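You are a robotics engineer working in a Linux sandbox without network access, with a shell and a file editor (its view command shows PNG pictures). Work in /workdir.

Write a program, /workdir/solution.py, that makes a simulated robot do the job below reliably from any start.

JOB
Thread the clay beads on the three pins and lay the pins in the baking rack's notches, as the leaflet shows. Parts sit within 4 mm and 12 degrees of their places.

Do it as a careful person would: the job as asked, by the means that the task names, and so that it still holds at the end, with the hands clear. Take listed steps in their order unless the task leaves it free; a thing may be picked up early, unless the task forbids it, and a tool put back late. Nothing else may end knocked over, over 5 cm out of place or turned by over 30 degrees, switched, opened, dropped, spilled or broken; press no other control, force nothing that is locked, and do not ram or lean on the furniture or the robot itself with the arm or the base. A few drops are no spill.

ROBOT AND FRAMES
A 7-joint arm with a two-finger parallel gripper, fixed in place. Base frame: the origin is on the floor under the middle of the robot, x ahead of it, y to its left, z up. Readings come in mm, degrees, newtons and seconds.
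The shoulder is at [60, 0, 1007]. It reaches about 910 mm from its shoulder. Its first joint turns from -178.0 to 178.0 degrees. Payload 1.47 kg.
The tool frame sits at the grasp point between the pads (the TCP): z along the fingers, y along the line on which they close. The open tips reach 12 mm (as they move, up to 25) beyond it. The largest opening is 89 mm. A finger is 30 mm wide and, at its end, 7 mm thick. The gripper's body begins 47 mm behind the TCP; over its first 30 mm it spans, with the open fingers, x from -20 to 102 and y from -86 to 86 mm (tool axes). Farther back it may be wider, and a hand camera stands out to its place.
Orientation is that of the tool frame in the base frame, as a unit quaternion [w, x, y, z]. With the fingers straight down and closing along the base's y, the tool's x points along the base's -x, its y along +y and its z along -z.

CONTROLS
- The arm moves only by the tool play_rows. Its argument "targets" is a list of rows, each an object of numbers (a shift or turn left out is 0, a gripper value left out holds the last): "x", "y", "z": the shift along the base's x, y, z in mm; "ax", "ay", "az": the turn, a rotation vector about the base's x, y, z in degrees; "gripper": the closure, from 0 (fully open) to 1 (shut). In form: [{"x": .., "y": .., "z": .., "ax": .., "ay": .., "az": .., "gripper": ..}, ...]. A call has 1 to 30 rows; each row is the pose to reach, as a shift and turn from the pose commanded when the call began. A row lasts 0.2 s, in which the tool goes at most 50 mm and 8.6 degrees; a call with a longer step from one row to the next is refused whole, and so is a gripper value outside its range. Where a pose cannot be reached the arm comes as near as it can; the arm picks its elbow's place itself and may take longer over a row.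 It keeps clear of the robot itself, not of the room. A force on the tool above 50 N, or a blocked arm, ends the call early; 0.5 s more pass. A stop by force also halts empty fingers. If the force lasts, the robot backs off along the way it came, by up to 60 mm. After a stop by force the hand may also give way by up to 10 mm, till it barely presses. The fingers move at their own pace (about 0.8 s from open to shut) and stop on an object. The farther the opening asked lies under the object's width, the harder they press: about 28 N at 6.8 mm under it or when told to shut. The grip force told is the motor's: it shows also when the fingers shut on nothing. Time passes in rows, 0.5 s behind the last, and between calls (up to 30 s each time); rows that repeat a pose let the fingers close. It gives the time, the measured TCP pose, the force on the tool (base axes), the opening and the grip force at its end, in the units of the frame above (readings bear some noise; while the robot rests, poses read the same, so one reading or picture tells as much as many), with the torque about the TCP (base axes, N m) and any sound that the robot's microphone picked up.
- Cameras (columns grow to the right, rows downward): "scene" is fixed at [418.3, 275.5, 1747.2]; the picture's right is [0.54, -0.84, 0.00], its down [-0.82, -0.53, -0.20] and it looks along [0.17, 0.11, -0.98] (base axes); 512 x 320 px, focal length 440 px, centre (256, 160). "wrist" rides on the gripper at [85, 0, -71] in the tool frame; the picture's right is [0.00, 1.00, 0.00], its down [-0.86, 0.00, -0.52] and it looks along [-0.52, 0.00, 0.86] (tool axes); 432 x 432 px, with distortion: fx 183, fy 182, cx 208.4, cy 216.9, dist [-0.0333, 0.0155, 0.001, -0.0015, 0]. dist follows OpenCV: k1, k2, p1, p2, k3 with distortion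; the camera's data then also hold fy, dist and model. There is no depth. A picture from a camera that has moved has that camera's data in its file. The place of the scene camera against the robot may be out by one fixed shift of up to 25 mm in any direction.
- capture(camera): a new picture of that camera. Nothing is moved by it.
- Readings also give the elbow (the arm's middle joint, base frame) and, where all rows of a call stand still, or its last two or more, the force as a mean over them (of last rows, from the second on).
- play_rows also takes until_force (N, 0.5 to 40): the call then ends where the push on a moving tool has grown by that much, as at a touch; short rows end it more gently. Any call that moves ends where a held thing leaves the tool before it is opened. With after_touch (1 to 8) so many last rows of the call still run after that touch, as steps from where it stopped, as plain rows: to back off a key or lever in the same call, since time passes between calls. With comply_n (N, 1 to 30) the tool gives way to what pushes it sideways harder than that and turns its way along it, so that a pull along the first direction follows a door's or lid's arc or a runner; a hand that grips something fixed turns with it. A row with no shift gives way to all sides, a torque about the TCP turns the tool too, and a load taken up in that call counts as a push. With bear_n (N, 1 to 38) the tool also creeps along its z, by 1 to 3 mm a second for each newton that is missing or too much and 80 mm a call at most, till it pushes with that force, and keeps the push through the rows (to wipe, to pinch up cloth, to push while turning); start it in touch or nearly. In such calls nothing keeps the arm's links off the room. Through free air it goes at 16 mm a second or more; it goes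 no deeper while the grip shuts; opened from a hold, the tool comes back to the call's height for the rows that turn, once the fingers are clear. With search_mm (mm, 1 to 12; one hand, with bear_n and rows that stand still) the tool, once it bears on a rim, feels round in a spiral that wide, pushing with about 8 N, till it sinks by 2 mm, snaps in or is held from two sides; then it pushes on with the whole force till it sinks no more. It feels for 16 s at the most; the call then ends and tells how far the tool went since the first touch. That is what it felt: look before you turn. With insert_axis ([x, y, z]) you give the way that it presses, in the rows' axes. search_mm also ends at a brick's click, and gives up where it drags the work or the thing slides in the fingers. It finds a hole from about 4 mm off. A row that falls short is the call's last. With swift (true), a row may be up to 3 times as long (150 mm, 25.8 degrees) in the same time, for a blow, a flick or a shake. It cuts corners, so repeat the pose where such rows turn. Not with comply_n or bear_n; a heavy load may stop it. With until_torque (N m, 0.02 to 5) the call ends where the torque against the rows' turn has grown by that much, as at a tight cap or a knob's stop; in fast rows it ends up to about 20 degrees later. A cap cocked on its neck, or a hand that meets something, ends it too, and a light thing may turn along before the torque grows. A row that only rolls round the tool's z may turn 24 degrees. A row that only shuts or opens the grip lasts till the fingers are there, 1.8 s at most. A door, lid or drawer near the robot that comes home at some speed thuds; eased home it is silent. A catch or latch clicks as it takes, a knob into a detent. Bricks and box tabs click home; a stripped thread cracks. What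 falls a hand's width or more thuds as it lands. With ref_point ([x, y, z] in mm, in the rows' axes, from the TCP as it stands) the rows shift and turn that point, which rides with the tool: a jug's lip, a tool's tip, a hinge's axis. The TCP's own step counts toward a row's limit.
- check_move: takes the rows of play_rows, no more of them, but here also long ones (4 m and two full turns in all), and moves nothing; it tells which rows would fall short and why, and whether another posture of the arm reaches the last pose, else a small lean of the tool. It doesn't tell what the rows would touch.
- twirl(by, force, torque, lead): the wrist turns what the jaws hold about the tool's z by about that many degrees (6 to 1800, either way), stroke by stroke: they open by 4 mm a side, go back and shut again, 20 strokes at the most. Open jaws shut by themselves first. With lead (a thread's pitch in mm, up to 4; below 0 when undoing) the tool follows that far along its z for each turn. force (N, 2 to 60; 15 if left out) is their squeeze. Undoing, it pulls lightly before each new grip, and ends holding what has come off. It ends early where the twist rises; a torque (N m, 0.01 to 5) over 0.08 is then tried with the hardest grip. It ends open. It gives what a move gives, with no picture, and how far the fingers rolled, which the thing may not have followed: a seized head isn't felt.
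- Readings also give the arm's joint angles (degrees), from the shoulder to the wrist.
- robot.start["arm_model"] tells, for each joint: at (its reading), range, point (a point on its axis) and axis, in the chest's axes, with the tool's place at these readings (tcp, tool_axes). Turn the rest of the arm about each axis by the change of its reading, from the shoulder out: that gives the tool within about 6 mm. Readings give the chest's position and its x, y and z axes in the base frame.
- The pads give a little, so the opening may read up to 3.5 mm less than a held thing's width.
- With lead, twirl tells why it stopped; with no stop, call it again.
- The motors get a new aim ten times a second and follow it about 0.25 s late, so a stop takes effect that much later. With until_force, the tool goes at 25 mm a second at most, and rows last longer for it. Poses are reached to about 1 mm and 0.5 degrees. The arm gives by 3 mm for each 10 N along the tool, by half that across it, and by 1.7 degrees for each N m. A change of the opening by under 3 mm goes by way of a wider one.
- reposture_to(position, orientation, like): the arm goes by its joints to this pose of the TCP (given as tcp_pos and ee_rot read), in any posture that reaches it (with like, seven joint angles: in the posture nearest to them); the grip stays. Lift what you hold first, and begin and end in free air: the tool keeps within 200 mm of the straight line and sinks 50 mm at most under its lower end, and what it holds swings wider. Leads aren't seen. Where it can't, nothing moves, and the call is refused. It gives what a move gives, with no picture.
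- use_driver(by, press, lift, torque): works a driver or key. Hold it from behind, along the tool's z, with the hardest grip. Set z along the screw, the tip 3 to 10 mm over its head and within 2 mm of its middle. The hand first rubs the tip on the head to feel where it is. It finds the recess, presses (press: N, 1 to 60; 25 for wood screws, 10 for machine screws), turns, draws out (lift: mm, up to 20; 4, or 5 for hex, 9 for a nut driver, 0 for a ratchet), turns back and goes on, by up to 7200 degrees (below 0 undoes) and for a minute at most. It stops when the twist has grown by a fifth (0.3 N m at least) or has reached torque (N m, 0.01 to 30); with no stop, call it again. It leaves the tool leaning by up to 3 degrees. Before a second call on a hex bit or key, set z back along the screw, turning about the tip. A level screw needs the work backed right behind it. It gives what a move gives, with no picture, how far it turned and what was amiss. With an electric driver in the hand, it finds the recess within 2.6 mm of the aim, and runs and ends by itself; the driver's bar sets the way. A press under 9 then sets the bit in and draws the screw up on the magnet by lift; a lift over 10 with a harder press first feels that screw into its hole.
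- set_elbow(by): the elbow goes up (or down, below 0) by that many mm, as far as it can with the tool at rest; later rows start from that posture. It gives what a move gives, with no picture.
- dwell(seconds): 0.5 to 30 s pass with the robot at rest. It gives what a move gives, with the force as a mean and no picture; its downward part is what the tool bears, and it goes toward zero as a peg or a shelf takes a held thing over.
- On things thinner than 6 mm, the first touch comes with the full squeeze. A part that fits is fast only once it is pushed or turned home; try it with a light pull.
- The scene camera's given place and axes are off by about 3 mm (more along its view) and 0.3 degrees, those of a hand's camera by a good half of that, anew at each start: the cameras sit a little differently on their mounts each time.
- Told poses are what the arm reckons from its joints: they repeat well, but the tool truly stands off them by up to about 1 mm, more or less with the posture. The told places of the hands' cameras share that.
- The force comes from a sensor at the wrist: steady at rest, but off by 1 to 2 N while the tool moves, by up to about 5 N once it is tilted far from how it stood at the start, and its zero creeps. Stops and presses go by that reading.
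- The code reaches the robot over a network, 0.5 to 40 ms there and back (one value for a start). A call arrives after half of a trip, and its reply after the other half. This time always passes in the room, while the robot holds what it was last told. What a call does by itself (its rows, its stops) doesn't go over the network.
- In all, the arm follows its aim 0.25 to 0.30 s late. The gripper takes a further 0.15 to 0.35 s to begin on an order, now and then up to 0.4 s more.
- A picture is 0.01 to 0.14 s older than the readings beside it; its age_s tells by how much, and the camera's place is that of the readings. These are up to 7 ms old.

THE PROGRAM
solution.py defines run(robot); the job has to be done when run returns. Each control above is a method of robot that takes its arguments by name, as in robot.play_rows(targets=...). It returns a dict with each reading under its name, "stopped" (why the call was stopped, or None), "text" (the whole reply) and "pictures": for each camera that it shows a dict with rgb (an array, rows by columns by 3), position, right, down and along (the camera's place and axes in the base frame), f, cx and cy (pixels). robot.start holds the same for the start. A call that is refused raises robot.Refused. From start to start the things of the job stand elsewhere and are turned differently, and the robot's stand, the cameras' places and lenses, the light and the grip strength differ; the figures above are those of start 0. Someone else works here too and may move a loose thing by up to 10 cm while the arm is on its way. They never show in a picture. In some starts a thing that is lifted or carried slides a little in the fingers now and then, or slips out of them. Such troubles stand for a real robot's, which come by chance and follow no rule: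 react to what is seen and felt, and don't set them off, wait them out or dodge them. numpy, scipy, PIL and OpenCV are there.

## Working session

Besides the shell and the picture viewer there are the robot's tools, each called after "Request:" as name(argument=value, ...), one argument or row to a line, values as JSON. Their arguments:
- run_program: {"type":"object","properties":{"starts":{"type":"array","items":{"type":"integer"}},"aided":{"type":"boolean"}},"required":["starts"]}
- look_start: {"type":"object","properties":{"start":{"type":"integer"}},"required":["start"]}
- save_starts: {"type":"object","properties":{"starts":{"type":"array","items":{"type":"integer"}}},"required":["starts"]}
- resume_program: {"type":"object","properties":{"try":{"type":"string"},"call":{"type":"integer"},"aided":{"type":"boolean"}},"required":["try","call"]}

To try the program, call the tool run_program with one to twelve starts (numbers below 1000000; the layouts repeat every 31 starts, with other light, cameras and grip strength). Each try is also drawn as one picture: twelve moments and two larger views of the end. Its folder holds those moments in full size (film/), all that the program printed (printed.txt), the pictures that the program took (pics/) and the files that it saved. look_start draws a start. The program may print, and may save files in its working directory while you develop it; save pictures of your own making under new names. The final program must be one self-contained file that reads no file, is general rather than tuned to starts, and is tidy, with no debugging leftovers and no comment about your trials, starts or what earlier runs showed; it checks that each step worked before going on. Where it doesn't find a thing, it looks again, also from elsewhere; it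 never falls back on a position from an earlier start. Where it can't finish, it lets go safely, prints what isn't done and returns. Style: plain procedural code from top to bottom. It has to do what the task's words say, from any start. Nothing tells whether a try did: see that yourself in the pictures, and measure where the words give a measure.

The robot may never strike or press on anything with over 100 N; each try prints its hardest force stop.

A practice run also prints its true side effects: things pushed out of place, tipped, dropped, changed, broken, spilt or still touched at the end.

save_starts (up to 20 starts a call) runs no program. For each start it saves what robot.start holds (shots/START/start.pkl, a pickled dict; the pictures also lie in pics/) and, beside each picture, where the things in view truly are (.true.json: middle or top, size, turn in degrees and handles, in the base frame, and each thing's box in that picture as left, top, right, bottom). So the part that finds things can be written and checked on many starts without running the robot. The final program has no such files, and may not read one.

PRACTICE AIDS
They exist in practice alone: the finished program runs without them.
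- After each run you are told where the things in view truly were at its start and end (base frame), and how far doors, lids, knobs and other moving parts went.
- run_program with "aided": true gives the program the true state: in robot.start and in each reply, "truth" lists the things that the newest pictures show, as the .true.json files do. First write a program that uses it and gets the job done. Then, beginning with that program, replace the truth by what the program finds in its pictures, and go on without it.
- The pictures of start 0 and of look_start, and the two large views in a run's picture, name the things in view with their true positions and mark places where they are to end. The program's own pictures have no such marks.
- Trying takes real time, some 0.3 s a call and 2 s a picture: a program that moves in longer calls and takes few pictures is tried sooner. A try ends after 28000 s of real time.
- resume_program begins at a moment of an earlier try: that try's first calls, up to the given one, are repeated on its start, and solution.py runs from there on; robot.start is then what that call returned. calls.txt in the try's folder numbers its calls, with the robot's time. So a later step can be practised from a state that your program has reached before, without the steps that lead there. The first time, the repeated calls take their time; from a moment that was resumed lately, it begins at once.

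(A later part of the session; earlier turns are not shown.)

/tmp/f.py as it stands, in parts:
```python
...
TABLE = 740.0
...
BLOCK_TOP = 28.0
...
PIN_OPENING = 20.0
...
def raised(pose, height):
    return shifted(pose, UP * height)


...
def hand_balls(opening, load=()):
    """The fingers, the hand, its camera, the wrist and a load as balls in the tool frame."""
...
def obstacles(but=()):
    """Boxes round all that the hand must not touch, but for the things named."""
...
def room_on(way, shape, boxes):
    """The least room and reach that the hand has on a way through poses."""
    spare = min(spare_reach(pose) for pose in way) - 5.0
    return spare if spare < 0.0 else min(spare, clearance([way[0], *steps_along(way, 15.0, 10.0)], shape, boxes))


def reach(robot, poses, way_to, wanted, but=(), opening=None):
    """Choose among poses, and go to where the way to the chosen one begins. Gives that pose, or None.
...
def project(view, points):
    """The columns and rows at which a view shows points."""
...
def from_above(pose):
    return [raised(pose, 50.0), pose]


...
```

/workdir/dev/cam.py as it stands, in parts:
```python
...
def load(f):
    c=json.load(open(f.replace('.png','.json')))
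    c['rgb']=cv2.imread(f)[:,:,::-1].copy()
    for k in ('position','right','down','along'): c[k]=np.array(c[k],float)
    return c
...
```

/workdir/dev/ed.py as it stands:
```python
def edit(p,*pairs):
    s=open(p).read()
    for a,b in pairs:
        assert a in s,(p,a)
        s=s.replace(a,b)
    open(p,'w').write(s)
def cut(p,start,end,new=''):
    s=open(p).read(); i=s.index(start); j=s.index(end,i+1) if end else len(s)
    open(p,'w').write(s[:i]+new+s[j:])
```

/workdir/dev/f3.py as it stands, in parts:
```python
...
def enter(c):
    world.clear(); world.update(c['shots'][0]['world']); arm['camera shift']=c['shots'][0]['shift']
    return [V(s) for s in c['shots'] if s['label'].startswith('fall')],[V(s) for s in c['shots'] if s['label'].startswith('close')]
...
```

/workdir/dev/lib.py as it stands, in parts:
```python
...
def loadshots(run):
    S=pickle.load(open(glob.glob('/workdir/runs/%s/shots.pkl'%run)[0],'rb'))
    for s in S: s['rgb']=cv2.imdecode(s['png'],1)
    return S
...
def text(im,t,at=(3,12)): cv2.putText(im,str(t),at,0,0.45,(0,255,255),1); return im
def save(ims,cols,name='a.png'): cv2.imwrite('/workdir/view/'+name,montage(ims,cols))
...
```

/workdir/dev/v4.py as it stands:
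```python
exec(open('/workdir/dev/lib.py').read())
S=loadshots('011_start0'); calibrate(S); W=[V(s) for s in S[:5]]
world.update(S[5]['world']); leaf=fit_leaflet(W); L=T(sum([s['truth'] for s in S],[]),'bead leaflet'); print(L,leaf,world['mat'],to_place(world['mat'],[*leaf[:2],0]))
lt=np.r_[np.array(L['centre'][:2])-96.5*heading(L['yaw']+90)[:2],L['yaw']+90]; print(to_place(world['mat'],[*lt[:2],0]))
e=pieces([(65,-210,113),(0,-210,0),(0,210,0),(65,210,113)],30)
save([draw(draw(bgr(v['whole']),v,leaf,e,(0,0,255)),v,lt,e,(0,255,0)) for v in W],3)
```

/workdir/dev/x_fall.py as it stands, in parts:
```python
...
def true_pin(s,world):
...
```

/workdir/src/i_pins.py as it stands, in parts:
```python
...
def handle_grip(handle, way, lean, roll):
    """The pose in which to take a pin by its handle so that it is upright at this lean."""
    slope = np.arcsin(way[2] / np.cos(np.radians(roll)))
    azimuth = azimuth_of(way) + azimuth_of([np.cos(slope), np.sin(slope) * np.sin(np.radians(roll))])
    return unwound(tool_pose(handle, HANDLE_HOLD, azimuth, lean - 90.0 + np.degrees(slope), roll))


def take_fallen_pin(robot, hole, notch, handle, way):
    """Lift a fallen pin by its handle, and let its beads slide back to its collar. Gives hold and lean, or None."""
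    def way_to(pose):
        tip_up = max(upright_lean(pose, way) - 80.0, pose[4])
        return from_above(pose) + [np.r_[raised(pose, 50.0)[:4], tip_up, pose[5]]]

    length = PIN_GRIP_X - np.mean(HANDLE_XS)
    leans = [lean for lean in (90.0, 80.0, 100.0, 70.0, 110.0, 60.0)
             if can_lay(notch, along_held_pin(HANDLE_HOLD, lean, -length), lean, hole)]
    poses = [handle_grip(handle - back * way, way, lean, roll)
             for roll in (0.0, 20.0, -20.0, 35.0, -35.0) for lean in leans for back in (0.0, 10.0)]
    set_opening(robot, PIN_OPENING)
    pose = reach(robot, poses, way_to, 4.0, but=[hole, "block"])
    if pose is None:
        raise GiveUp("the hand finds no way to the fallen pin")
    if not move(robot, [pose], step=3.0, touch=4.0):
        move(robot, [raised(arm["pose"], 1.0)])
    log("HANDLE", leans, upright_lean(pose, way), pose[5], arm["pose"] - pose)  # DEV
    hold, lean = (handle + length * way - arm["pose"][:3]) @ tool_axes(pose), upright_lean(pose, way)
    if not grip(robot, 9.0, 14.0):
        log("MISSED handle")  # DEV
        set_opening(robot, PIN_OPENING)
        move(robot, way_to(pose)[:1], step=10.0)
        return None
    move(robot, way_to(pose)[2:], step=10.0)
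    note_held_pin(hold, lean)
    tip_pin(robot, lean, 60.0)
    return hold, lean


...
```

Request:
run_program(
  starts=[1,5,8,12,17,20,24,27],
  aided=true,
)

```text
start 1: the program ran to its end; ended at 1059 s after 784 calls; force stops 0; side effects: none; picture: runs/053_start1/film.png
truly, at the start (base frame, mm): steel baking rack middle [619.0, -270.0, 763.0], turned -97.0 degrees; baking pin middle [617.0, -144.0, 818.0], turned -80.0 degrees; red clay bead middle [492.0, -302.0, 750.0], turned -164.0 degrees; white clay bead middle [677.0, -382.0, 750.0], turned 3.0 degrees; red clay bead middle [378.0, -309.0, 750.0], turned 95.0 degrees; baking pin middle [667.0, -135.0, 818.0], turned -80.0 degrees; blue clay bead middle [416.0, -548.0, 750.0], turned -122.0 degrees; yellow clay bead middle [520.0, -455.0, 750.0], turned -159.0 degrees; green clay bead middle [744.0, -336.0, 750.0], turned -97.0 degrees; baking pin middle [716.0, -126.0, 818.0], turned -80.0 degrees; orange clay bead middle [667.0, -508.0, 750.0], turned 27.0 degrees; purple clay bead middle [611.0, -403.0, 750.0], turned 48.0 degrees; white clay bead middle [500.0, -387.0, 750.0], turned 2.0 degrees
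truly, at the end (base frame, mm): steel baking rack middle [619.0, -270.0, 763.0], turned -97.0 degrees; baking pin middle [671.0, -264.0, 774.0], turned -7.0 degrees; red clay bead middle [784.0, -55.0, 750.0], turned 158.0 degrees; white clay bead middle [791.0, -36.0, 750.0], turned -23.0 degrees; red clay bead middle [800.0, -16.0, 750.0], turned 156.0 degrees; baking pin middle [621.0, -258.0, 774.0], turned 173.0 degrees; blue clay bead middle [622.0, -249.0, 773.0], turned 173.0 degrees; yellow clay bead middle [619.0, -274.0, 773.0], turned 173.0 degrees; green clay bead middle [617.0, -294.0, 773.0], turned 173.0 degrees; baking pin middle [782.0, -58.0, 749.0], turned -22.0 degrees; orange clay bead middle [672.0, -255.0, 773.0], turned 173.0 degrees; purple clay bead middle [669.0, -280.0, 773.0], turned 173.0 degrees; white clay bead middle [667.0, -300.0, 773.0], turned -7.0 degrees; drilled pin block middle [666.0, -135.0, 754.0], turned -80.0 degrees; medium red clay log middle [625.0, 58.0, 760.0], turned 40.0 degrees; dark green clay log middle [541.0, 109.0, 760.0], turned -110.0 degrees
The pin slipped out of the fingers.
The pin has lost a bead in its fall.
The pin slipped out of the fingers.
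The pin slipped out of the fingers.
Stopped: the pin is not to be seen, or the fingers get no hold of it
Done: the pin with orange, purple, white in its notches
Done: the pin with blue, yellow, green in its notches
Not done: the pin with red, white, red in its notches

start 5: the program ran to its end; ended at 470 s after 338 calls; force stops 0; side effects: none; picture: runs/053_start5/film.png
truly, at the start (base frame, mm): steel baking rack middle [606.0, -107.0, 763.0], turned 72.0 degrees; baking pin middle [605.0, 48.0, 818.0], turned -103.0 degrees; red clay bead middle [770.0, -226.0, 750.0], turned -129.0 degrees; white clay bead middle [642.0, -365.0, 750.0], turned 3.0 degrees; red clay bead middle [783.0, -112.0, 750.0], turned -130.0 degrees; baking pin middle [653.0, 37.0, 818.0], turned -103.0 degrees; blue clay bead middle [618.0, -325.0, 750.0], turned -136.0 degrees; yellow clay bead middle [437.0, -168.0, 750.0], turned -92.0 degrees; green clay bead middle [739.0, -159.0, 750.0], turned 164.0 degrees; baking pin middle [702.0, 25.0, 818.0], turned -103.0 degrees; orange clay bead middle [686.0, -225.0, 750.0], turned 58.0 degrees; purple clay bead middle [561.0, -212.0, 750.0], turned 47.0 degrees; white clay bead middle [679.0, -314.0, 750.0], turned 0.0 degrees; drilled pin block middle [653.0, 37.0, 754.0], turned -103.0 degrees
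truly, at the end (base frame, mm): steel baking rack middle [606.0, -108.0, 763.0], turned 72.0 degrees; baking pin middle [555.0, -104.0, 774.0], turned -18.0 degrees; red clay bead middle [770.0, -226.0, 750.0], turned -129.0 degrees; white clay bead middle [566.0, -70.0, 773.0], turned -18.0 degrees; red clay bead middle [783.0, -112.0, 750.0], turned -130.0 degrees; baking pin middle [569.0, -34.0, 749.0], turned -109.0 degrees; blue clay bead middle [573.0, -36.0, 750.0], turned -109.0 degrees; yellow clay bead middle [535.0, -21.0, 750.0], turned -113.0 degrees; green clay bead middle [514.0, -13.0, 750.0], turned 69.0 degrees; baking pin middle [702.0, 25.0, 818.0], turned -103.0 degrees; orange clay bead middle [552.0, -112.0, 773.0], turned 162.0 degrees; purple clay bead middle [560.0, -89.0, 773.0], turned 162.0 degrees; white clay bead middle [679.0, -314.0, 750.0], turned 0.0 degrees; drilled pin block middle [653.0, 37.0, 754.0], turned -103.0 degrees
The pin slipped out of the fingers.
The pin slipped out of the fingers.
Stopped: the hand finds no way to the fallen pin
Done: the pin with orange, purple, white in its notches
Not done: the pin with blue, yellow, green in its notches
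Not done: the pin with red, white, red in its notches

start 8: the program ran to its end; ended at 857 s after 623 calls; force stops 0; side effects: none; picture: runs/053_start8/film.png
truly, at the start (base frame, mm): steel baking rack middle [685.0, -131.0, 763.0], turned -77.0 degrees; baking pin middle [615.0, 2.0, 818.0], turned -64.0 degrees; red clay bead middle [629.0, -279.0, 750.0], turned -46.0 degrees; white clay bead middle [611.0, -340.0, 750.0], turned 152.0 degrees; red clay bead middle [805.0, -341.0, 750.0], turned 101.0 degrees; baking pin middle [660.0, 24.0, 818.0], turned -64.0 degrees; blue clay bead middle [698.0, -438.0, 750.0], turned 19.0 degrees; yellow clay bead middle [679.0, -290.0, 750.0], turned -84.0 degrees; green clay bead middle [600.0, -226.0, 750.0], turned -174.0 degrees; baking pin middle [705.0, 45.0, 818.0], turned -64.0 degrees; orange clay bead middle [730.0, -230.0, 750.0], turned 22.0 degrees; purple clay bead middle [493.0, -261.0, 750.0], turned -67.0 degrees; white clay bead middle [490.0, -178.0, 750.0], turned 132.0 degrees; dark green clay log middle [591.0, 259.0, 760.0], turned -110.0 degrees; drilled pin block middle [660.0, 24.0, 754.0], turned -64.0 degrees; medium red clay log middle [675.0, 208.0, 760.0], turned 40.0 degrees
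truly, at the end (base frame, mm): steel baking rack middle [685.0, -131.0, 763.0], turned -77.0 degrees; baking pin middle [732.0, -109.0, 774.0], turned 13.0 degrees; red clay bead middle [632.0, -121.0, 773.0], turned 13.0 degrees; white clay bead middle [739.0, -143.0, 773.0], turned -167.0 degrees; red clay bead middle [642.0, -166.0, 773.0], turned 13.0 degrees; baking pin middle [683.0, -121.0, 774.0], turned -167.0 degrees; blue clay bead middle [681.0, -112.0, 773.0], turned -167.0 degrees; yellow clay bead middle [686.0, -135.0, 773.0], turned 13.0 degrees; green clay bead middle [691.0, -154.0, 773.0], turned -167.0 degrees; baking pin middle [634.0, -130.0, 774.0], turned -167.0 degrees; orange clay bead middle [730.0, -101.0, 773.0], turned 13.0 degrees; purple clay bead middle [735.0, -124.0, 773.0], turned 13.0 degrees; white clay bead middle [637.0, -146.0, 773.0], turned 13.0 degrees; drilled pin block middle [660.0, 24.0, 754.0], turned -64.0 degrees; bead leaflet middle [907.0, -86.0, 873.0], turned -91.0 degrees
The pin slipped out of the fingers.
The pin slipped out of the fingers.
The pin slipped out of the fingers.
The pin slipped out of the fingers.
Done: the pin with orange, purple, white in its notches
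Done: the pin with blue, yellow, green in its notches
Done: the pin with red, white, red in its notches

start 12: the program ran to its end; ended at 789 s after 584 calls; force stops 0; side effects: none; picture: runs/053_start12/film.png
truly, at the start (base frame, mm): steel baking rack middle [494.0, -123.0, 763.0], turned 165.0 degrees; baking pin middle [667.0, -104.0, 818.0], turned -89.0 degrees; red clay bead middle [611.0, -201.0, 750.0], turned -106.0 degrees; white clay bead middle [631.0, -271.0, 750.0], turned 180.0 degrees; red clay bead middle [735.0, -362.0, 750.0], turned -89.0 degrees; baking pin middle [717.0, -103.0, 818.0], turned -89.0 degrees; blue clay bead middle [527.0, -414.0, 750.0], turned 102.0 degrees; yellow clay bead middle [774.0, -213.0, 750.0], turned 175.0 degrees; green clay bead middle [618.0, -405.0, 750.0], turned -123.0 degrees; baking pin middle [767.0, -102.0, 818.0], turned -89.0 degrees; orange clay bead middle [475.0, -470.0, 750.0], turned 0.0 degrees; purple clay bead middle [438.0, -298.0, 750.0], turned 113.0 degrees; white clay bead middle [538.0, -536.0, 750.0], turned 174.0 degrees; dark green clay log middle [591.0, 159.0, 760.0], turned -110.0 degrees; small red clay log middle [563.0, 258.0, 760.0], turned -35.0 degrees; medium red clay log middle [675.0, 108.0, 760.0], turned 40.0 degrees
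truly, at the end (base frame, mm): steel baking rack middle [494.0, -123.0, 763.0], turned 165.0 degrees; baking pin middle [493.0, -174.0, 774.0], turned 75.0 degrees; red clay bead middle [528.0, -80.0, 773.0], turned -105.0 degrees; white clay bead middle [504.0, -74.0, 773.0], turned -105.0 degrees; red clay bead middle [485.0, -68.0, 773.0], turned -105.0 degrees; baking pin middle [506.0, -126.0, 774.0], turned -105.0 degrees; blue clay bead middle [515.0, -128.0, 773.0], turned 75.0 degrees; yellow clay bead middle [491.0, -122.0, 773.0], turned -105.0 degrees; green clay bead middle [471.0, -116.0, 773.0], turned -105.0 degrees; baking pin middle [520.0, -78.0, 774.0], turned -105.0 degrees; orange clay bead middle [501.0, -176.0, 773.0], turned 75.0 degrees; purple clay bead middle [478.0, -170.0, 773.0], turned -105.0 degrees; white clay bead middle [459.0, -165.0, 773.0], turned -105.0 degrees; drilled pin block middle [717.0, -102.0, 754.0], turned -88.0 degrees; medium red clay log middle [675.0, 108.0, 760.0], turned 40.0 degrees
The pin slipped out of the fingers.
The pin slipped out of the fingers.
The pin slipped out of the fingers.
Done: the pin with orange, purple, white in its notches
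Done: the pin with blue, yellow, green in its notches
Done: the pin with red, white, red in its notches

start 17: the program ran to its end; ended at 687 s after 527 calls; force stops 0; side effects: none; picture: runs/053_start17/film.png
truly, at the start (base frame, mm): steel baking rack middle [623.0, -230.0, 763.0], turned -97.0 degrees; baking pin middle [626.0, -15.0, 818.0], turned -71.0 degrees; red clay bead middle [410.0, -349.0, 750.0], turned 58.0 degrees; white clay bead middle [563.0, -407.0, 750.0], turned 52.0 degrees; red clay bead middle [446.0, -145.0, 750.0], turned -158.0 degrees; baking pin middle [673.0, 2.0, 818.0], turned -71.0 degrees; blue clay bead middle [628.0, -122.0, 750.0], turned -165.0 degrees; yellow clay bead middle [500.0, -170.0, 750.0], turned -144.0 degrees; green clay bead middle [670.0, -370.0, 750.0], turned -124.0 degrees; baking pin middle [721.0, 18.0, 818.0], turned -71.0 degrees; orange clay bead middle [528.0, -109.0, 750.0], turned 17.0 degrees; purple clay bead middle [611.0, -356.0, 750.0], turned -7.0 degrees; white clay bead middle [641.0, -433.0, 750.0], turned 35.0 degrees; drilled pin block middle [673.0, 2.0, 754.0], turned -71.0 degrees; medium red clay log middle [625.0, 158.0, 760.0], turned 40.0 degrees; dark green clay log middle [541.0, 209.0, 760.0], turned -110.0 degrees
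truly, at the end (base frame, mm): steel baking rack middle [623.0, -229.0, 763.0], turned -97.0 degrees; baking pin middle [674.0, -224.0, 774.0], turned 173.0 degrees; red clay bead middle [570.0, -246.0, 773.0], turned 173.0 degrees; white clay bead middle [669.0, -259.0, 773.0], turned -7.0 degrees; red clay bead middle [576.0, -203.0, 773.0], turned 173.0 degrees; baking pin middle [624.0, -218.0, 774.0], turned 173.0 degrees; blue clay bead middle [625.0, -209.0, 773.0], turned -7.0 degrees; yellow clay bead middle [623.0, -233.0, 773.0], turned 173.0 degrees; green clay bead middle [620.0, -253.0, 773.0], turned 173.0 degrees; baking pin middle [574.0, -212.0, 774.0], turned 173.0 degrees; orange clay bead middle [675.0, -216.0, 773.0], turned 173.0 degrees; purple clay bead middle [672.0, -239.0, 773.0], turned 173.0 degrees; white clay bead middle [573.0, -226.0, 773.0], turned -7.0 degrees; drilled pin block middle [673.0, 3.0, 754.0], turned -71.0 degrees; bead leaflet middle [873.0, -208.0, 873.0], turned -90.0 degrees; medium red clay log middle [625.0, 158.0, 760.0], turned 40.0 degrees
The pin slipped out of the fingers.
The pin slipped out of the fingers.
The pin slipped out of the fingers.
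Done: the pin with orange, purple, white in its notches
Done: the pin with blue, yellow, green in its notches
Done: the pin with red, white, red in its notches

start 20: the program ran to its end; ended at 464 s after 337 calls; force stops 0; side effects: none; picture: runs/053_start20/film.png
truly, at the start (base frame, mm): steel baking rack middle [662.0, 6.0, 763.0], turned -70.0 degrees; baking pin middle [554.0, 147.0, 818.0], turned -81.0 degrees; red clay bead middle [691.0, 266.0, 750.0], turned 102.0 degrees; white clay bead middle [721.0, -158.0, 750.0], turned -85.0 degrees; red clay bead middle [599.0, -231.0, 750.0], turned -60.0 degrees; baking pin middle [604.0, 155.0, 818.0], turned -81.0 degrees; blue clay bead middle [671.0, -199.0, 750.0], turned -71.0 degrees; yellow clay bead middle [425.0, -34.0, 750.0], turned 148.0 degrees; green clay bead middle [557.0, -114.0, 750.0], turned 57.0 degrees; baking pin middle [653.0, 163.0, 818.0], turned -81.0 degrees; orange clay bead middle [665.0, -277.0, 750.0], turned -101.0 degrees; purple clay bead middle [561.0, -168.0, 750.0], turned -173.0 degrees; white clay bead middle [464.0, 143.0, 750.0], turned -36.0 degrees; drilled pin block middle [604.0, 155.0, 754.0], turned -81.0 degrees
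truly, at the end (base frame, mm): steel baking rack middle [662.0, 6.0, 763.0], turned -70.0 degrees; baking pin middle [479.0, 118.0, 748.0], turned 156.0 degrees; red clay bead middle [691.0, 266.0, 750.0], turned 102.0 degrees; white clay bead middle [721.0, -158.0, 750.0], turned -85.0 degrees; red clay bead middle [599.0, -231.0, 750.0], turned -60.0 degrees; baking pin middle [604.0, 155.0, 818.0], turned -81.0 degrees; blue clay bead middle [671.0, -199.0, 750.0], turned -71.0 degrees; yellow clay bead middle [425.0, -34.0, 750.0], turned 148.0 degrees; green clay bead middle [557.0, -114.0, 750.0], turned 57.0 degrees; baking pin middle [653.0, 163.0, 818.0], turned -81.0 degrees; orange clay bead middle [467.0, 96.0, 750.0], turned -31.0 degrees; purple clay bead middle [456.0, 79.0, 750.0], turned -62.0 degrees; white clay bead middle [445.0, 61.0, 750.0], turned -34.0 degrees; drilled pin block middle [604.0, 155.0, 754.0], turned -81.0 degrees; bead leaflet middle [876.0, 15.0, 873.0], turned -90.0 degrees
The pin slipped out of the fingers.
Stopped: the pin is not to be seen, or the fingers get no hold of it
Not done: the pin with orange, purple, white in its notches
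Not done: the pin with blue, yellow, green in its notches
Not done: the pin with red, white, red in its notches

start 24: the program ran to its end; ended at 930 s after 677 calls; force stops 0; side effects: none; picture: runs/053_start24/film.png
truly, at the start (base frame, mm): steel baking rack middle [647.0, -211.0, 763.0], turned 85.0 degrees; baking pin middle [515.0, 17.0, 818.0], turned -108.0 degrees; red clay bead middle [386.0, -209.0, 750.0], turned 138.0 degrees; white clay bead middle [582.0, -349.0, 750.0], turned 155.0 degrees; red clay bead middle [457.0, -402.0, 750.0], turned 152.0 degrees; baking pin middle [562.0, 2.0, 818.0], turned -108.0 degrees; blue clay bead middle [364.0, -425.0, 750.0], turned -43.0 degrees; yellow clay bead middle [537.0, -415.0, 750.0], turned -169.0 degrees; green clay bead middle [521.0, -213.0, 750.0], turned 123.0 degrees; baking pin middle [610.0, -13.0, 818.0], turned -108.0 degrees; orange clay bead middle [489.0, -269.0, 750.0], turned 26.0 degrees; purple clay bead middle [438.0, -120.0, 750.0], turned 174.0 degrees; white clay bead middle [600.0, -399.0, 750.0], turned 172.0 degrees; drilled pin block middle [562.0, 2.0, 754.0], turned -108.0 degrees; medium red clay log middle [625.0, 158.0, 760.0], turned 40.0 degrees; dark green clay log middle [541.0, 209.0, 760.0], turned -110.0 degrees
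truly, at the end (base frame, mm): steel baking rack middle [646.0, -211.0, 763.0], turned 85.0 degrees; baking pin middle [595.0, -218.0, 774.0], turned -5.0 degrees; red clay bead middle [697.0, -193.0, 773.0], turned -5.0 degrees; white clay bead middle [598.0, -183.0, 773.0], turned -5.0 degrees; red clay bead middle [694.0, -236.0, 773.0], turned -5.0 degrees; baking pin middle [645.0, -223.0, 774.0], turned 175.0 degrees; blue clay bead middle [644.0, -232.0, 773.0], turned 175.0 degrees; yellow clay bead middle [646.0, -207.0, 773.0], turned -5.0 degrees; green clay bead middle [648.0, -187.0, 773.0], turned 175.0 degrees; baking pin middle [694.0, -227.0, 774.0], turned 175.0 degrees; orange clay bead middle [594.0, -227.0, 773.0], turned 175.0 degrees; purple clay bead middle [596.0, -203.0, 773.0], turned -5.0 degrees; white clay bead middle [696.0, -213.0, 773.0], turned -5.0 degrees; drilled pin block middle [562.0, 2.0, 754.0], turned -108.0 degrees; bead leaflet middle [875.0, -154.0, 873.0], turned -87.0 degrees; medium red clay log middle [625.0, 158.0, 760.0], turned 40.0 degrees
The pin slipped out of the fingers.
The pin slipped out of the fingers.
The pin has lost a bead in its fall.
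The pin slipped out of the fingers.
Done: the pin with orange, purple, white in its notches
Done: the pin with blue, yellow, green in its notches
Done: the pin with red, white, red in its notches

start 27: the program ran to its end; ended at 975 s after 735 calls; force stops 0; side effects: none; picture: runs/053_start27/film.png
truly, at the start (base frame, mm): steel baking rack middle [562.0, 20.0, 763.0], turned 77.0 degrees; baking pin middle [567.0, 142.0, 818.0], turned -78.0 degrees; red clay bead middle [571.0, -118.0, 750.0], turned -11.0 degrees; white clay bead middle [670.0, -94.0, 750.0], turned 36.0 degrees; red clay bead middle [599.0, -182.0, 750.0], turned -175.0 degrees; baking pin middle [616.0, 153.0, 818.0], turned -78.0 degrees; blue clay bead middle [655.0, -207.0, 750.0], turned -58.0 degrees; yellow clay bead middle [449.0, 153.0, 750.0], turned 134.0 degrees; green clay bead middle [710.0, 38.0, 750.0], turned -42.0 degrees; baking pin middle [664.0, 163.0, 818.0], turned -78.0 degrees; orange clay bead middle [714.0, -202.0, 750.0], turned 25.0 degrees; purple clay bead middle [514.0, -180.0, 750.0], turned 171.0 degrees; white clay bead middle [538.0, -297.0, 750.0], turned 8.0 degrees; drilled pin block middle [616.0, 153.0, 754.0], turned -78.0 degrees
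truly, at the end (base frame, mm): steel baking rack middle [562.0, 20.0, 763.0], turned 77.0 degrees; baking pin middle [511.0, 21.0, 774.0], turned 167.0 degrees; red clay bead middle [665.0, 164.0, 809.0], turned -24.0 degrees; white clay bead middle [519.0, 55.0, 773.0], turned -14.0 degrees; red clay bead middle [599.0, -182.0, 750.0], turned -175.0 degrees; baking pin middle [559.0, 9.0, 774.0], turned 167.0 degrees; blue clay bead middle [557.0, 0.0, 773.0], turned -13.0 degrees; yellow clay bead middle [562.0, 23.0, 773.0], turned 167.0 degrees; green clay bead middle [567.0, 43.0, 773.0], turned -13.0 degrees; baking pin middle [665.0, 163.0, 818.0], turned -78.0 degrees; orange clay bead middle [509.0, 12.0, 773.0], turned -13.0 degrees; purple clay bead middle [515.0, 35.0, 773.0], turned 167.0 degrees; white clay bead middle [539.0, 277.0, 750.0], turned 25.0 degrees; drilled pin block middle [616.0, 153.0, 754.0], turned -78.0 degrees; bead leaflet middle [868.0, 14.0, 873.0], turned -89.0 degrees
The pin slipped out of the fingers.
The pin slipped out of the fingers.
The pin has lost a bead in its fall.
The pin slipped out of the fingers.
The pin has lost a bead in its fall.
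Stopped: no white bead is to be seen where the hand can get at it
Done: the pin with orange, purple, white in its notches
Done: the pin with blue, yellow, green in its notches
Not done: the pin with red, white, red in its notches
```

```bash
cd /workdir && cp keep/v4.py solution.py; for s in 1 5 8 12 17 20 24 27; do echo "== $s"; grep -E "STAGED|FIT|^[0-9]+ fallen|HANDLE|LAY|peck|JUDGE|TRUE|NO REACH|MISSED|PUT|CRASH" runs/053_start$s/log.txt | cut -c1-140 | awk '{k=$2; if(k=="fallen"||k=="FIT"||k=="TRUE"){n[k]++; if(n[k]>7) next} print}' | sed 's/\[90.0, 80.0, 100.0, 70.0, 110.0, 60.0\]//'; done
```

```text
== 1
152 STAGED fall 35.91 [4.9, -0.9, 0.0]
182 fallen 3 [523.2, -127.9, 756.7, 171.0, -15.2, 15.2] 3.29
190 fallen 5 [522.5, -127.8, 757.3, 171.0, -14.0, 15.5] 3.48
190 TRUE beads at [15, 35]
190 FIT [0.4, -1.5, 0.2] 0.87 0.00
204 HANDLE  90.00 0.00 [0.2, 0.3, 2.6, 0.1, 0.1, 0.1]
229 LAY 0.99 0.00 0.00
283 peck 0.50 0.00 centre-hole [2.5, -0.7, 102.0] grip-hole [2.5, -0.5, 159.0] tilt 0
288 peck -1.00 0.00 centre-hole [1.5, -1.0, 102.0] grip-hole [0.5, -0.9, 159.1] tilt 0
293 peck 2.00 0.00 centre-hole [2.5, -0.7, 102.0] grip-hole [3.1, -1.0, 159.0] tilt 0
297 peck 0.50 -1.50 centre-hole [1.1, -3.2, 102.0] grip-hole [1.2, -2.3, 159.1] tilt 0
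302 peck 0.50 1.50 centre-hole [3.2, 0.5, 102.0] grip-hole [2.8, 0.8, 159.0] tilt 0
307 peck -2.50 0.00 centre-hole [-1.6, -0.7, 102.0] grip-hole [-1.2, -1.1, 159.4] tilt 1
312 peck -1.00 -1.50 centre-hole [-0.2, -2.4, 101.0] grip-hole [0.2, -2.3, 158.6] tilt 0
316 peck -1.00 1.50 centre-hole [0.3, -0.2, 101.0] grip-hole [0.5, 0.5, 158.5] tilt 1
407 LAY 1.07 0.00 15.00
557 STAGED hole 40.00 [0.0, -0.0, 0.0]
603 LAY 1.12 0.00 0.00
691 PUT DOWN
792 STAGED top 20.00 [-1.8, -3.6, 0.0]
819 fallen 3 [783.6, -53.9, 752.8, 68.8, 7.0, -9.8] 3.51
831 fallen 5 [784.1, -54.2, 750.5, 67.8, 2.0, -9.5] 3.61
831 TRUE beads at [-9, 11, 33]
831 FIT [0.9, -1.3, 1.3] 0.95 0.00
844 HANDLE  110.00 -20.00 [0.2, 0.0, 29.0, -0.2, 0.0, 0.2]
846 MISSED handle
870 fallen 3 [783.9, -54.1, 751.8, 68.2, 5.0, -10.0] 3.45
880 fallen 5 [784.2, -53.9, 750.5, 67.5, 1.8, -9.2] 3.58
880 TRUE beads at [-9, 11, 33]
880 FIT [0.9, -1.1, 1.6] 0.70 -0.25
894 HANDLE  110.00 -20.00 [0.4, -0.2, 28.4, -0.2, -0.0, 0.1]
895 MISSED handle
922 fallen 3 [783.3, -54.3, 753.6, 68.5, 5.8, -10.2] 3.51
933 TRUE beads at [-9, 11, 33]
933 FIT [1.2, -1.3, 1.1] 0.70 -0.50
947 HANDLE  110.00 -20.00 [0.2, 0.1, 29.1, -0.2, 0.2, 0.1]
948 MISSED handle
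988 TRUE beads at [-9, 11, 33]
988 FIT [1.0, -1.3, 1.5] 0.70 -0.50
1001 HANDLE  110.00 -20.00 [-0.0, 0.4, 28.6, -0.3, 0.0, -0.0]
1002 MISSED handle
1037 TRUE beads at [-9, 11, 33]
1037 FIT [0.9, -1.2, 1.1] 0.70 -0.25
1050 HANDLE  110.00 -20.00 [0.2, 0.3, 29.1, -0.2, 0.0, 0.2]
1052 MISSED handle
1059 JUDGE BAD 319.81
== 5
160 STAGED top 20.00 [-2.8, 8.4, 0.0]
204 LAY 1.07 0.00 0.00
363 STAGED fall 44.86 [5.0, 2.0, 0.0]
391 fallen 3 [576.7, -32.0, 750.0, 158.0, -2.0, -18.8] 2.81
402 fallen 5 [576.8, -32.2, 750.2, 156.8, 1.8, -18.0] 2.95
402 TRUE beads at [-18, 23, 46]
402 FIT [-1.2, -0.9, 1.5] 0.71 -0.25
418 HANDLE  80.00 35.00 [0.5, 0.5, 8.4, -0.1, -0.0, -0.0]
420 MISSED handle
452 fallen 3 [574.4, -35.7, 750.5, 158.2, 0.5, -18.2] 2.62
460 fallen 5 [574.3, -36.2, 749.4, 158.0, 1.0, -17.5] 2.85
460 TRUE beads at [-17, 23, 46]
460 FIT [-1.2, 1.1, 1.3] -1.10 -1.00
468 NO REACH 0
470 JUDGE BAD 140.65
== 8
162 STAGED fall 34.38 [3.4, 2.1, 0.0]
195 fallen 3 [533.6, -38.7, 760.0, 206.0, -13.2, 7.0] 3.26
203 fallen 5 [533.2, -39.0, 759.6, 206.0, -13.8, 7.8] 3.39
203 TRUE beads at [8, 28, 48]
203 FIT [-0.0, 0.0, 2.2] 0.29 -0.75
217 HANDLE  90.00 0.00 [0.0, -0.0, -0.1, 0.0, 0.0, 0.0]
241 LAY 1.01 0.00 0.00
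410 STAGED fall 45.46 [-1.0, -4.8, 0.0]
445 fallen 3 [674.3, 113.8, 764.2, 85.8, -12.8, 6.8] 3.18
454 fallen 5 [674.5, 114.2, 761.8, 85.8, -14.5, 8.5] 3.17
454 TRUE beads at [9, 29, 49]
454 FIT [0.6, -1.4, 2.7] 0.51 -0.50
469 HANDLE  90.00 -20.00 [-0.2, 0.0, 3.3, -0.1, 0.1, -0.2]
515 fallen 3 [680.5, -109.8, 775.6, 283.0, -1.8, -21.5] 2.90
522 fallen 5 [680.6, -110.0, 774.2, 283.0, -2.2, -21.2] 3.04
522 TRUE beads at [-19, -6, 7, 24, 38, 50]
522 FIT [20.6, 39.3, 1.9] -52.48 -2.25
536 HANDLE  90.00 0.00 [-0.0, -0.0, 0.1, 0.0, 0.0, -0.0]
556 LAY 1.13 0.00 0.00
728 STAGED fall 39.35 [3.3, 2.2, 0.0]
756 fallen 3 [648.2, -44.1, 761.7, 236.2, -14.2, 0.5] 3.20
765 TRUE beads at [1, 22, 42]
765 FIT [1.2, 0.8, 0.3] 0.14 0.25
779 HANDLE  90.00 0.00 [0.1, -0.1, 0.0, 0.0, 0.1, -0.0]
800 LAY 1.27 0.00 0.00
857 JUDGE OK 2.82
== 12
158 STAGED fall 34.12 [0.7, -4.9, 0.0]
185 fallen 3 [666.8, -22.2, 764.8, 90.0, -13.5, 0.2] 3.71
194 fallen 5 [667.0, -21.9, 763.0, 89.8, -15.2, 1.5] 3.72
194 TRUE beads at [4, 24, 44]
194 FIT [3.2, 0.3, 2.1] -0.25 -0.25
208 HANDLE  80.00 0.00 [-0.0, -0.2, 0.1, -0.0, 0.0, 0.0]
229 LAY 1.53 0.00 0.00
410 STAGED fall 44.71 [4.9, -0.8, 0.0]
438 fallen 3 [598.1, -108.5, 760.9, 171.5, -14.2, 7.8] 3.57
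447 fallen 5 [598.0, -108.7, 760.8, 171.8, -14.5, 8.2] 3.74
447 TRUE beads at [8, 29, 48]
447 FIT [1.7, -0.7, 0.6] -0.53 0.50
462 HANDLE  90.00 0.00 [-0.1, -0.0, 0.0, 0.0, 0.0, 0.0]
484 LAY 0.99 0.00 0.00
663 STAGED fall 40.06 [4.6, -1.3, 0.0]
689 fallen 3 [703.2, -98.7, 778.9, 182.2, 4.0, -19.0] 3.25
697 fallen 5 [705.6, -98.8, 778.9, 182.2, 3.8, -21.2] 3.38
697 TRUE beads at [-20, 0, 23]
697 FIT [-0.4, -1.0, 1.8] -0.93 0.75
711 HANDLE  80.00 0.00 [0.2, 0.1, 0.1, -0.0, 0.1, -0.0]
732 LAY 1.19 0.00 0.00
789 JUDGE OK 2.24
== 17
154 STAGED hole 40.00 [-0.0, 0.0, 0.0]
198 LAY 0.97 0.00 0.00
351 STAGED hole 40.00 [-0.0, -0.0, 0.0]
393 LAY 1.07 0.00 0.00
554 STAGED fall 38.28 [3.6, 0.6, 0.0]
584 fallen 3 [666.6, -17.8, 780.4, 203.8, 4.0, -19.8] 3.31
592 fallen 5 [666.6, -18.1, 779.3, 204.0, 3.2, -19.5] 3.43
592 TRUE beads at [-21, 1, 30]
592 FIT [-0.7, 0.7, 1.5] -0.78 1.25
608 HANDLE  90.00 0.00 [-0.1, -0.0, 0.1, 0.0, -0.0, -0.1]
631 LAY 1.38 0.00 0.00
687 JUDGE OK 2.21
== 20
170 STAGED fall 49.23 [3.8, 3.7, 0.0]
202 fallen 3 [466.8, 98.0, 750.7, 239.8, 1.5, 12.0] 3.41
210 fallen 5 [467.1, 98.0, 751.2, 240.0, 2.0, 12.0] 3.57
210 TRUE beads at [12, 32, 53]
210 FIT [-1.7, -1.1, 2.4] 0.82 0.00
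225 HANDLE  90.00 0.00 [-0.2, 0.6, 27.3, 0.0, 0.1, 0.2]
226 MISSED handle
258 fallen 3 [467.2, 98.3, 750.6, 240.0, 1.5, 11.2] 3.36
266 fallen 5 [467.0, 98.1, 751.0, 240.0, 1.8, 11.8] 3.54
266 TRUE beads at [12, 32, 53]
266 FIT [-1.5, -1.2, 2.5] 0.82 -0.25
280 HANDLE  90.00 0.00 [0.4, 0.6, 27.1, -0.1, -0.0, 0.1]
281 MISSED handle
312 fallen 3 [466.9, 98.2, 750.7, 239.8, 1.0, 11.5] 3.30
321 fallen 5 [467.1, 98.2, 751.3, 240.0, 1.8, 11.5] 3.50
321 TRUE beads at [12, 32, 53]
321 FIT [-1.4, -1.2, 2.8] 0.82 -0.25
336 HANDLE  90.00 0.00 [0.2, 0.7, 26.7, -0.1, -0.1, -0.0]
337 MISSED handle
370 fallen 3 [467.1, 98.2, 751.5, 240.0, 1.8, 11.5] 3.37
379 TRUE beads at [12, 32, 53]
379 FIT [-1.6, -1.2, 3.1] 0.82 -0.25
393 HANDLE  90.00 0.00 [0.2, 0.4, 26.3, 0.2, -0.3, 0.0]
394 MISSED handle
438 TRUE beads at [12, 32, 53]
438 FIT [-1.3, -0.9, 3.1] 0.57 -0.75
453 HANDLE  90.00 0.00 [0.3, 0.2, 26.4, -0.0, -0.2, 0.1]
455 MISSED handle
464 JUDGE BAD 261.45
== 24
165 STAGED hole 40.00 [0.0, -0.0, 0.0]
215 LAY 1.04 0.00 30.00
376 STAGED fall 36.15 [3.1, 4.8, 0.0]
408 fallen 3 [542.1, -101.0, 758.0, 262.8, -12.5, 23.0] 3.39
417 fallen 5 [542.3, -101.4, 756.5, 263.0, -12.2, 23.5] 3.48
417 TRUE beads at [26, 45]
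417 FIT [-0.2, -1.5, -1.3] 0.13 1.75
430 HANDLE  80.00 0.00 [0.6, 0.2, 5.4, 0.1, 0.1, 0.2]
450 LAY 1.21 0.00 0.00
505 peck 0.50 0.00 centre-hole [1.0, 1.0, 102.0] grip-hole [-0.2, 0.6, 158.9] tilt 0
511 peck -1.00 0.00 centre-hole [0.0, 1.0, 102.0] grip-hole [-1.7, 1.6, 159.6] tilt 1
552 PUT DOWN
631 LAY 1.02 0.00 0.00
798 STAGED fall 53.36 [-0.2, 5.5, 0.0]
827 fallen 3 [586.3, -95.8, 764.4, 258.5, -11.5, -3.5] 3.43
836 fallen 5 [586.5, -97.6, 760.4, 258.8, -14.0, -0.8] 3.52
836 TRUE beads at [-1, 19, 39]
836 FIT [0.2, -1.2, 1.3] 0.06 0.00
850 HANDLE  90.00 0.00 [0.0, -0.0, 0.0, 0.0, -0.0, -0.0]
871 LAY 1.04 0.00 0.00
930 JUDGE OK 2.26
== 27
151 STAGED fall 30.66 [-2.2, -4.0, 0.0]
177 fallen 3 [581.0, 249.6, 758.7, 89.5, -12.8, 27.2] 3.25
186 fallen 5 [581.6, 250.2, 755.8, 89.0, -14.8, 29.5] 3.28
186 TRUE beads at [30, 51]
186 FIT [2.3, 0.2, 2.3] -0.08 -0.75
200 HANDLE  70.00 0.00 [-0.0, 0.4, 3.2, -0.2, 0.0, 0.1]
230 fallen 3 [587.5, 247.8, 760.9, 81.8, -10.5, 17.2] 3.17
240 fallen 5 [587.7, 247.4, 758.5, 81.5, -13.0, 18.5] 3.22
240 TRUE beads at [19]
240 FIT [1.8, -0.4, 0.8] 0.66 1.00
254 HANDLE  70.00 0.00 [0.3, -0.2, 5.6, 0.0, 0.1, -0.1]
268 LAY 1.08 0.00 0.00
317 peck 0.50 0.00 centre-hole [1.7, -1.1, 102.0] grip-hole [1.2, -0.8, 159.3] tilt 1
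322 peck -1.00 0.00 centre-hole [-0.3, -0.6, 101.0] grip-hole [-0.5, -0.3, 158.4] tilt 1
411 LAY 0.99 0.00 0.00
566 STAGED fall 37.34 [0.3, -3.5, 0.0]
594 fallen 3 [598.3, 245.0, 760.6, 100.2, -13.0, 15.2] 3.35
604 fallen 5 [598.6, 246.1, 757.3, 99.8, -15.5, 17.8] 3.42
604 TRUE beads at [18, 38]
604 FIT [2.0, 0.8, 0.9] -0.87 -0.50
620 HANDLE  80.00 0.00 [-0.4, -0.3, 2.3, 0.1, -0.1, 0.0]
636 LAY 1.00 0.00 0.00
692 peck 0.50 0.00 centre-hole [1.5, 1.7, 100.0] grip-hole [0.9, 0.9, 158.7] tilt 0
697 peck -1.00 0.00 centre-hole [0.3, 1.0, 101.0] grip-hole [-0.1, 0.8, 160.1] tilt 0
739 PUT DOWN
818 LAY 0.99 0.00 0.00
881 NO REACH 0
975 JUDGE BAD 173.44
```

```bash
cd /workdir && python3 - <<'E'
import sys; sys.path.insert(0,'dev')
from ed import *
edit('src/i_pins.py',
('''    pose = reach(robot, poses, way_to, 4.0, but=[hole, "block"])
''','''    pose = reach(robot, poses, way_to, 4.0, but=[hole, "block"] if handle[2] > TABLE + BLOCK_TOP else [hole])
'''))
E
cat > dev/f13.py <<'E'
from f9 import *
C=[c for c in pickle.load(open('fall2.pkl','rb'))]
for r in ('053_start1','053_start20','053_start5'):
    S=loadshots(r); g=[s for s in S if s['label'].startswith('sight_fallen')][-5:]
    f=[x for x in (true_pin(s,s['world']) for s in g) if x]; w=g[0]['world']; hole=[y for y,c in w['standing'].items() if len(c)==3][0]
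    for i,s in enumerate(g): s['label']='fall' if i<3 else 'close'
    C.append(dict(run=r,shots=g,true=f[-1],hole=hole,colours=w['standing'][hole]))
ims=[]
for i,c in enumerate(C):
    far,near=enter(c); h,d,b=c['true']
    if abs(d[2])>0.45 or h[2]>TABLE+BLOCK_TOP: continue
    shape=hand_balls(PIN_OPENING); boxes=obstacles([c['hole']]); row=[]
    for roll in (0,20,-20,35,-35):
        best=-99
        for lean in (90,80,100,70,110,60):
            for back in (0,10):
                p=handle_grip(h-back*d,d,lean,roll)
                way=from_above(p)+[np.r_[raised(p,50.0)[:4],max(lean-80.0,p[4]),p[5]]]
                best=max(best,room_on(way,shape,boxes))
        row.append(best)
    print(i,c['run'],h,np.array(row))
    v=near[0]; m=project(v,h+30*d).astype(int); im=cv2.copyMakeBorder(bgr(v['whole']),100,100,100,100,0)[m[1]+10:m[1]+190,m[0]+10:m[0]+190]
    ims.append(text(cv2.resize(im,None,fx=1.5,fy=1.5,interpolation=cv2.INTER_CUBIC),str(i)))
save(ims,5)
E
cd dev; python3 f13.py
```

```text
3 049_start10 [697.9  27.  746.4] [30.1 16.5 38.4  0.5 25.1]
4 049_start11 [652.7 -74.  747.2] [10.8 21.3 -0.4 -6.2 -9.3]
5 049_start11 [674.6  66.7 746.4] [-4.8 -8.7  5.9 -7.1 -6.6]
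14 049_start2 [600.5 221.4 746.4] [-0.2 -1.9  6.3 -3.7  5.9]
18 049_start6 [ 626.1 -115.7  746.2] [  0.3  -3.8  -8.  -18.  -15.1]
20 049_start8 [705.8 -42.1 746.4] [ -7.5  -9.9  -6.5 -20.   -8.5]
31 053_start1 [ 762.1 -104.4  747.2] [ -2.6 -59.6  -8.8 -99.   -7.8]
32 053_start20 [504.9 161.3 746.2] [ 1.6  2.9 -3.   4.7 -8.2]
33 053_start5 [616.1 -52.  747.2] [-10.5  -1.4 -18.7   0.2 -27.8]
```

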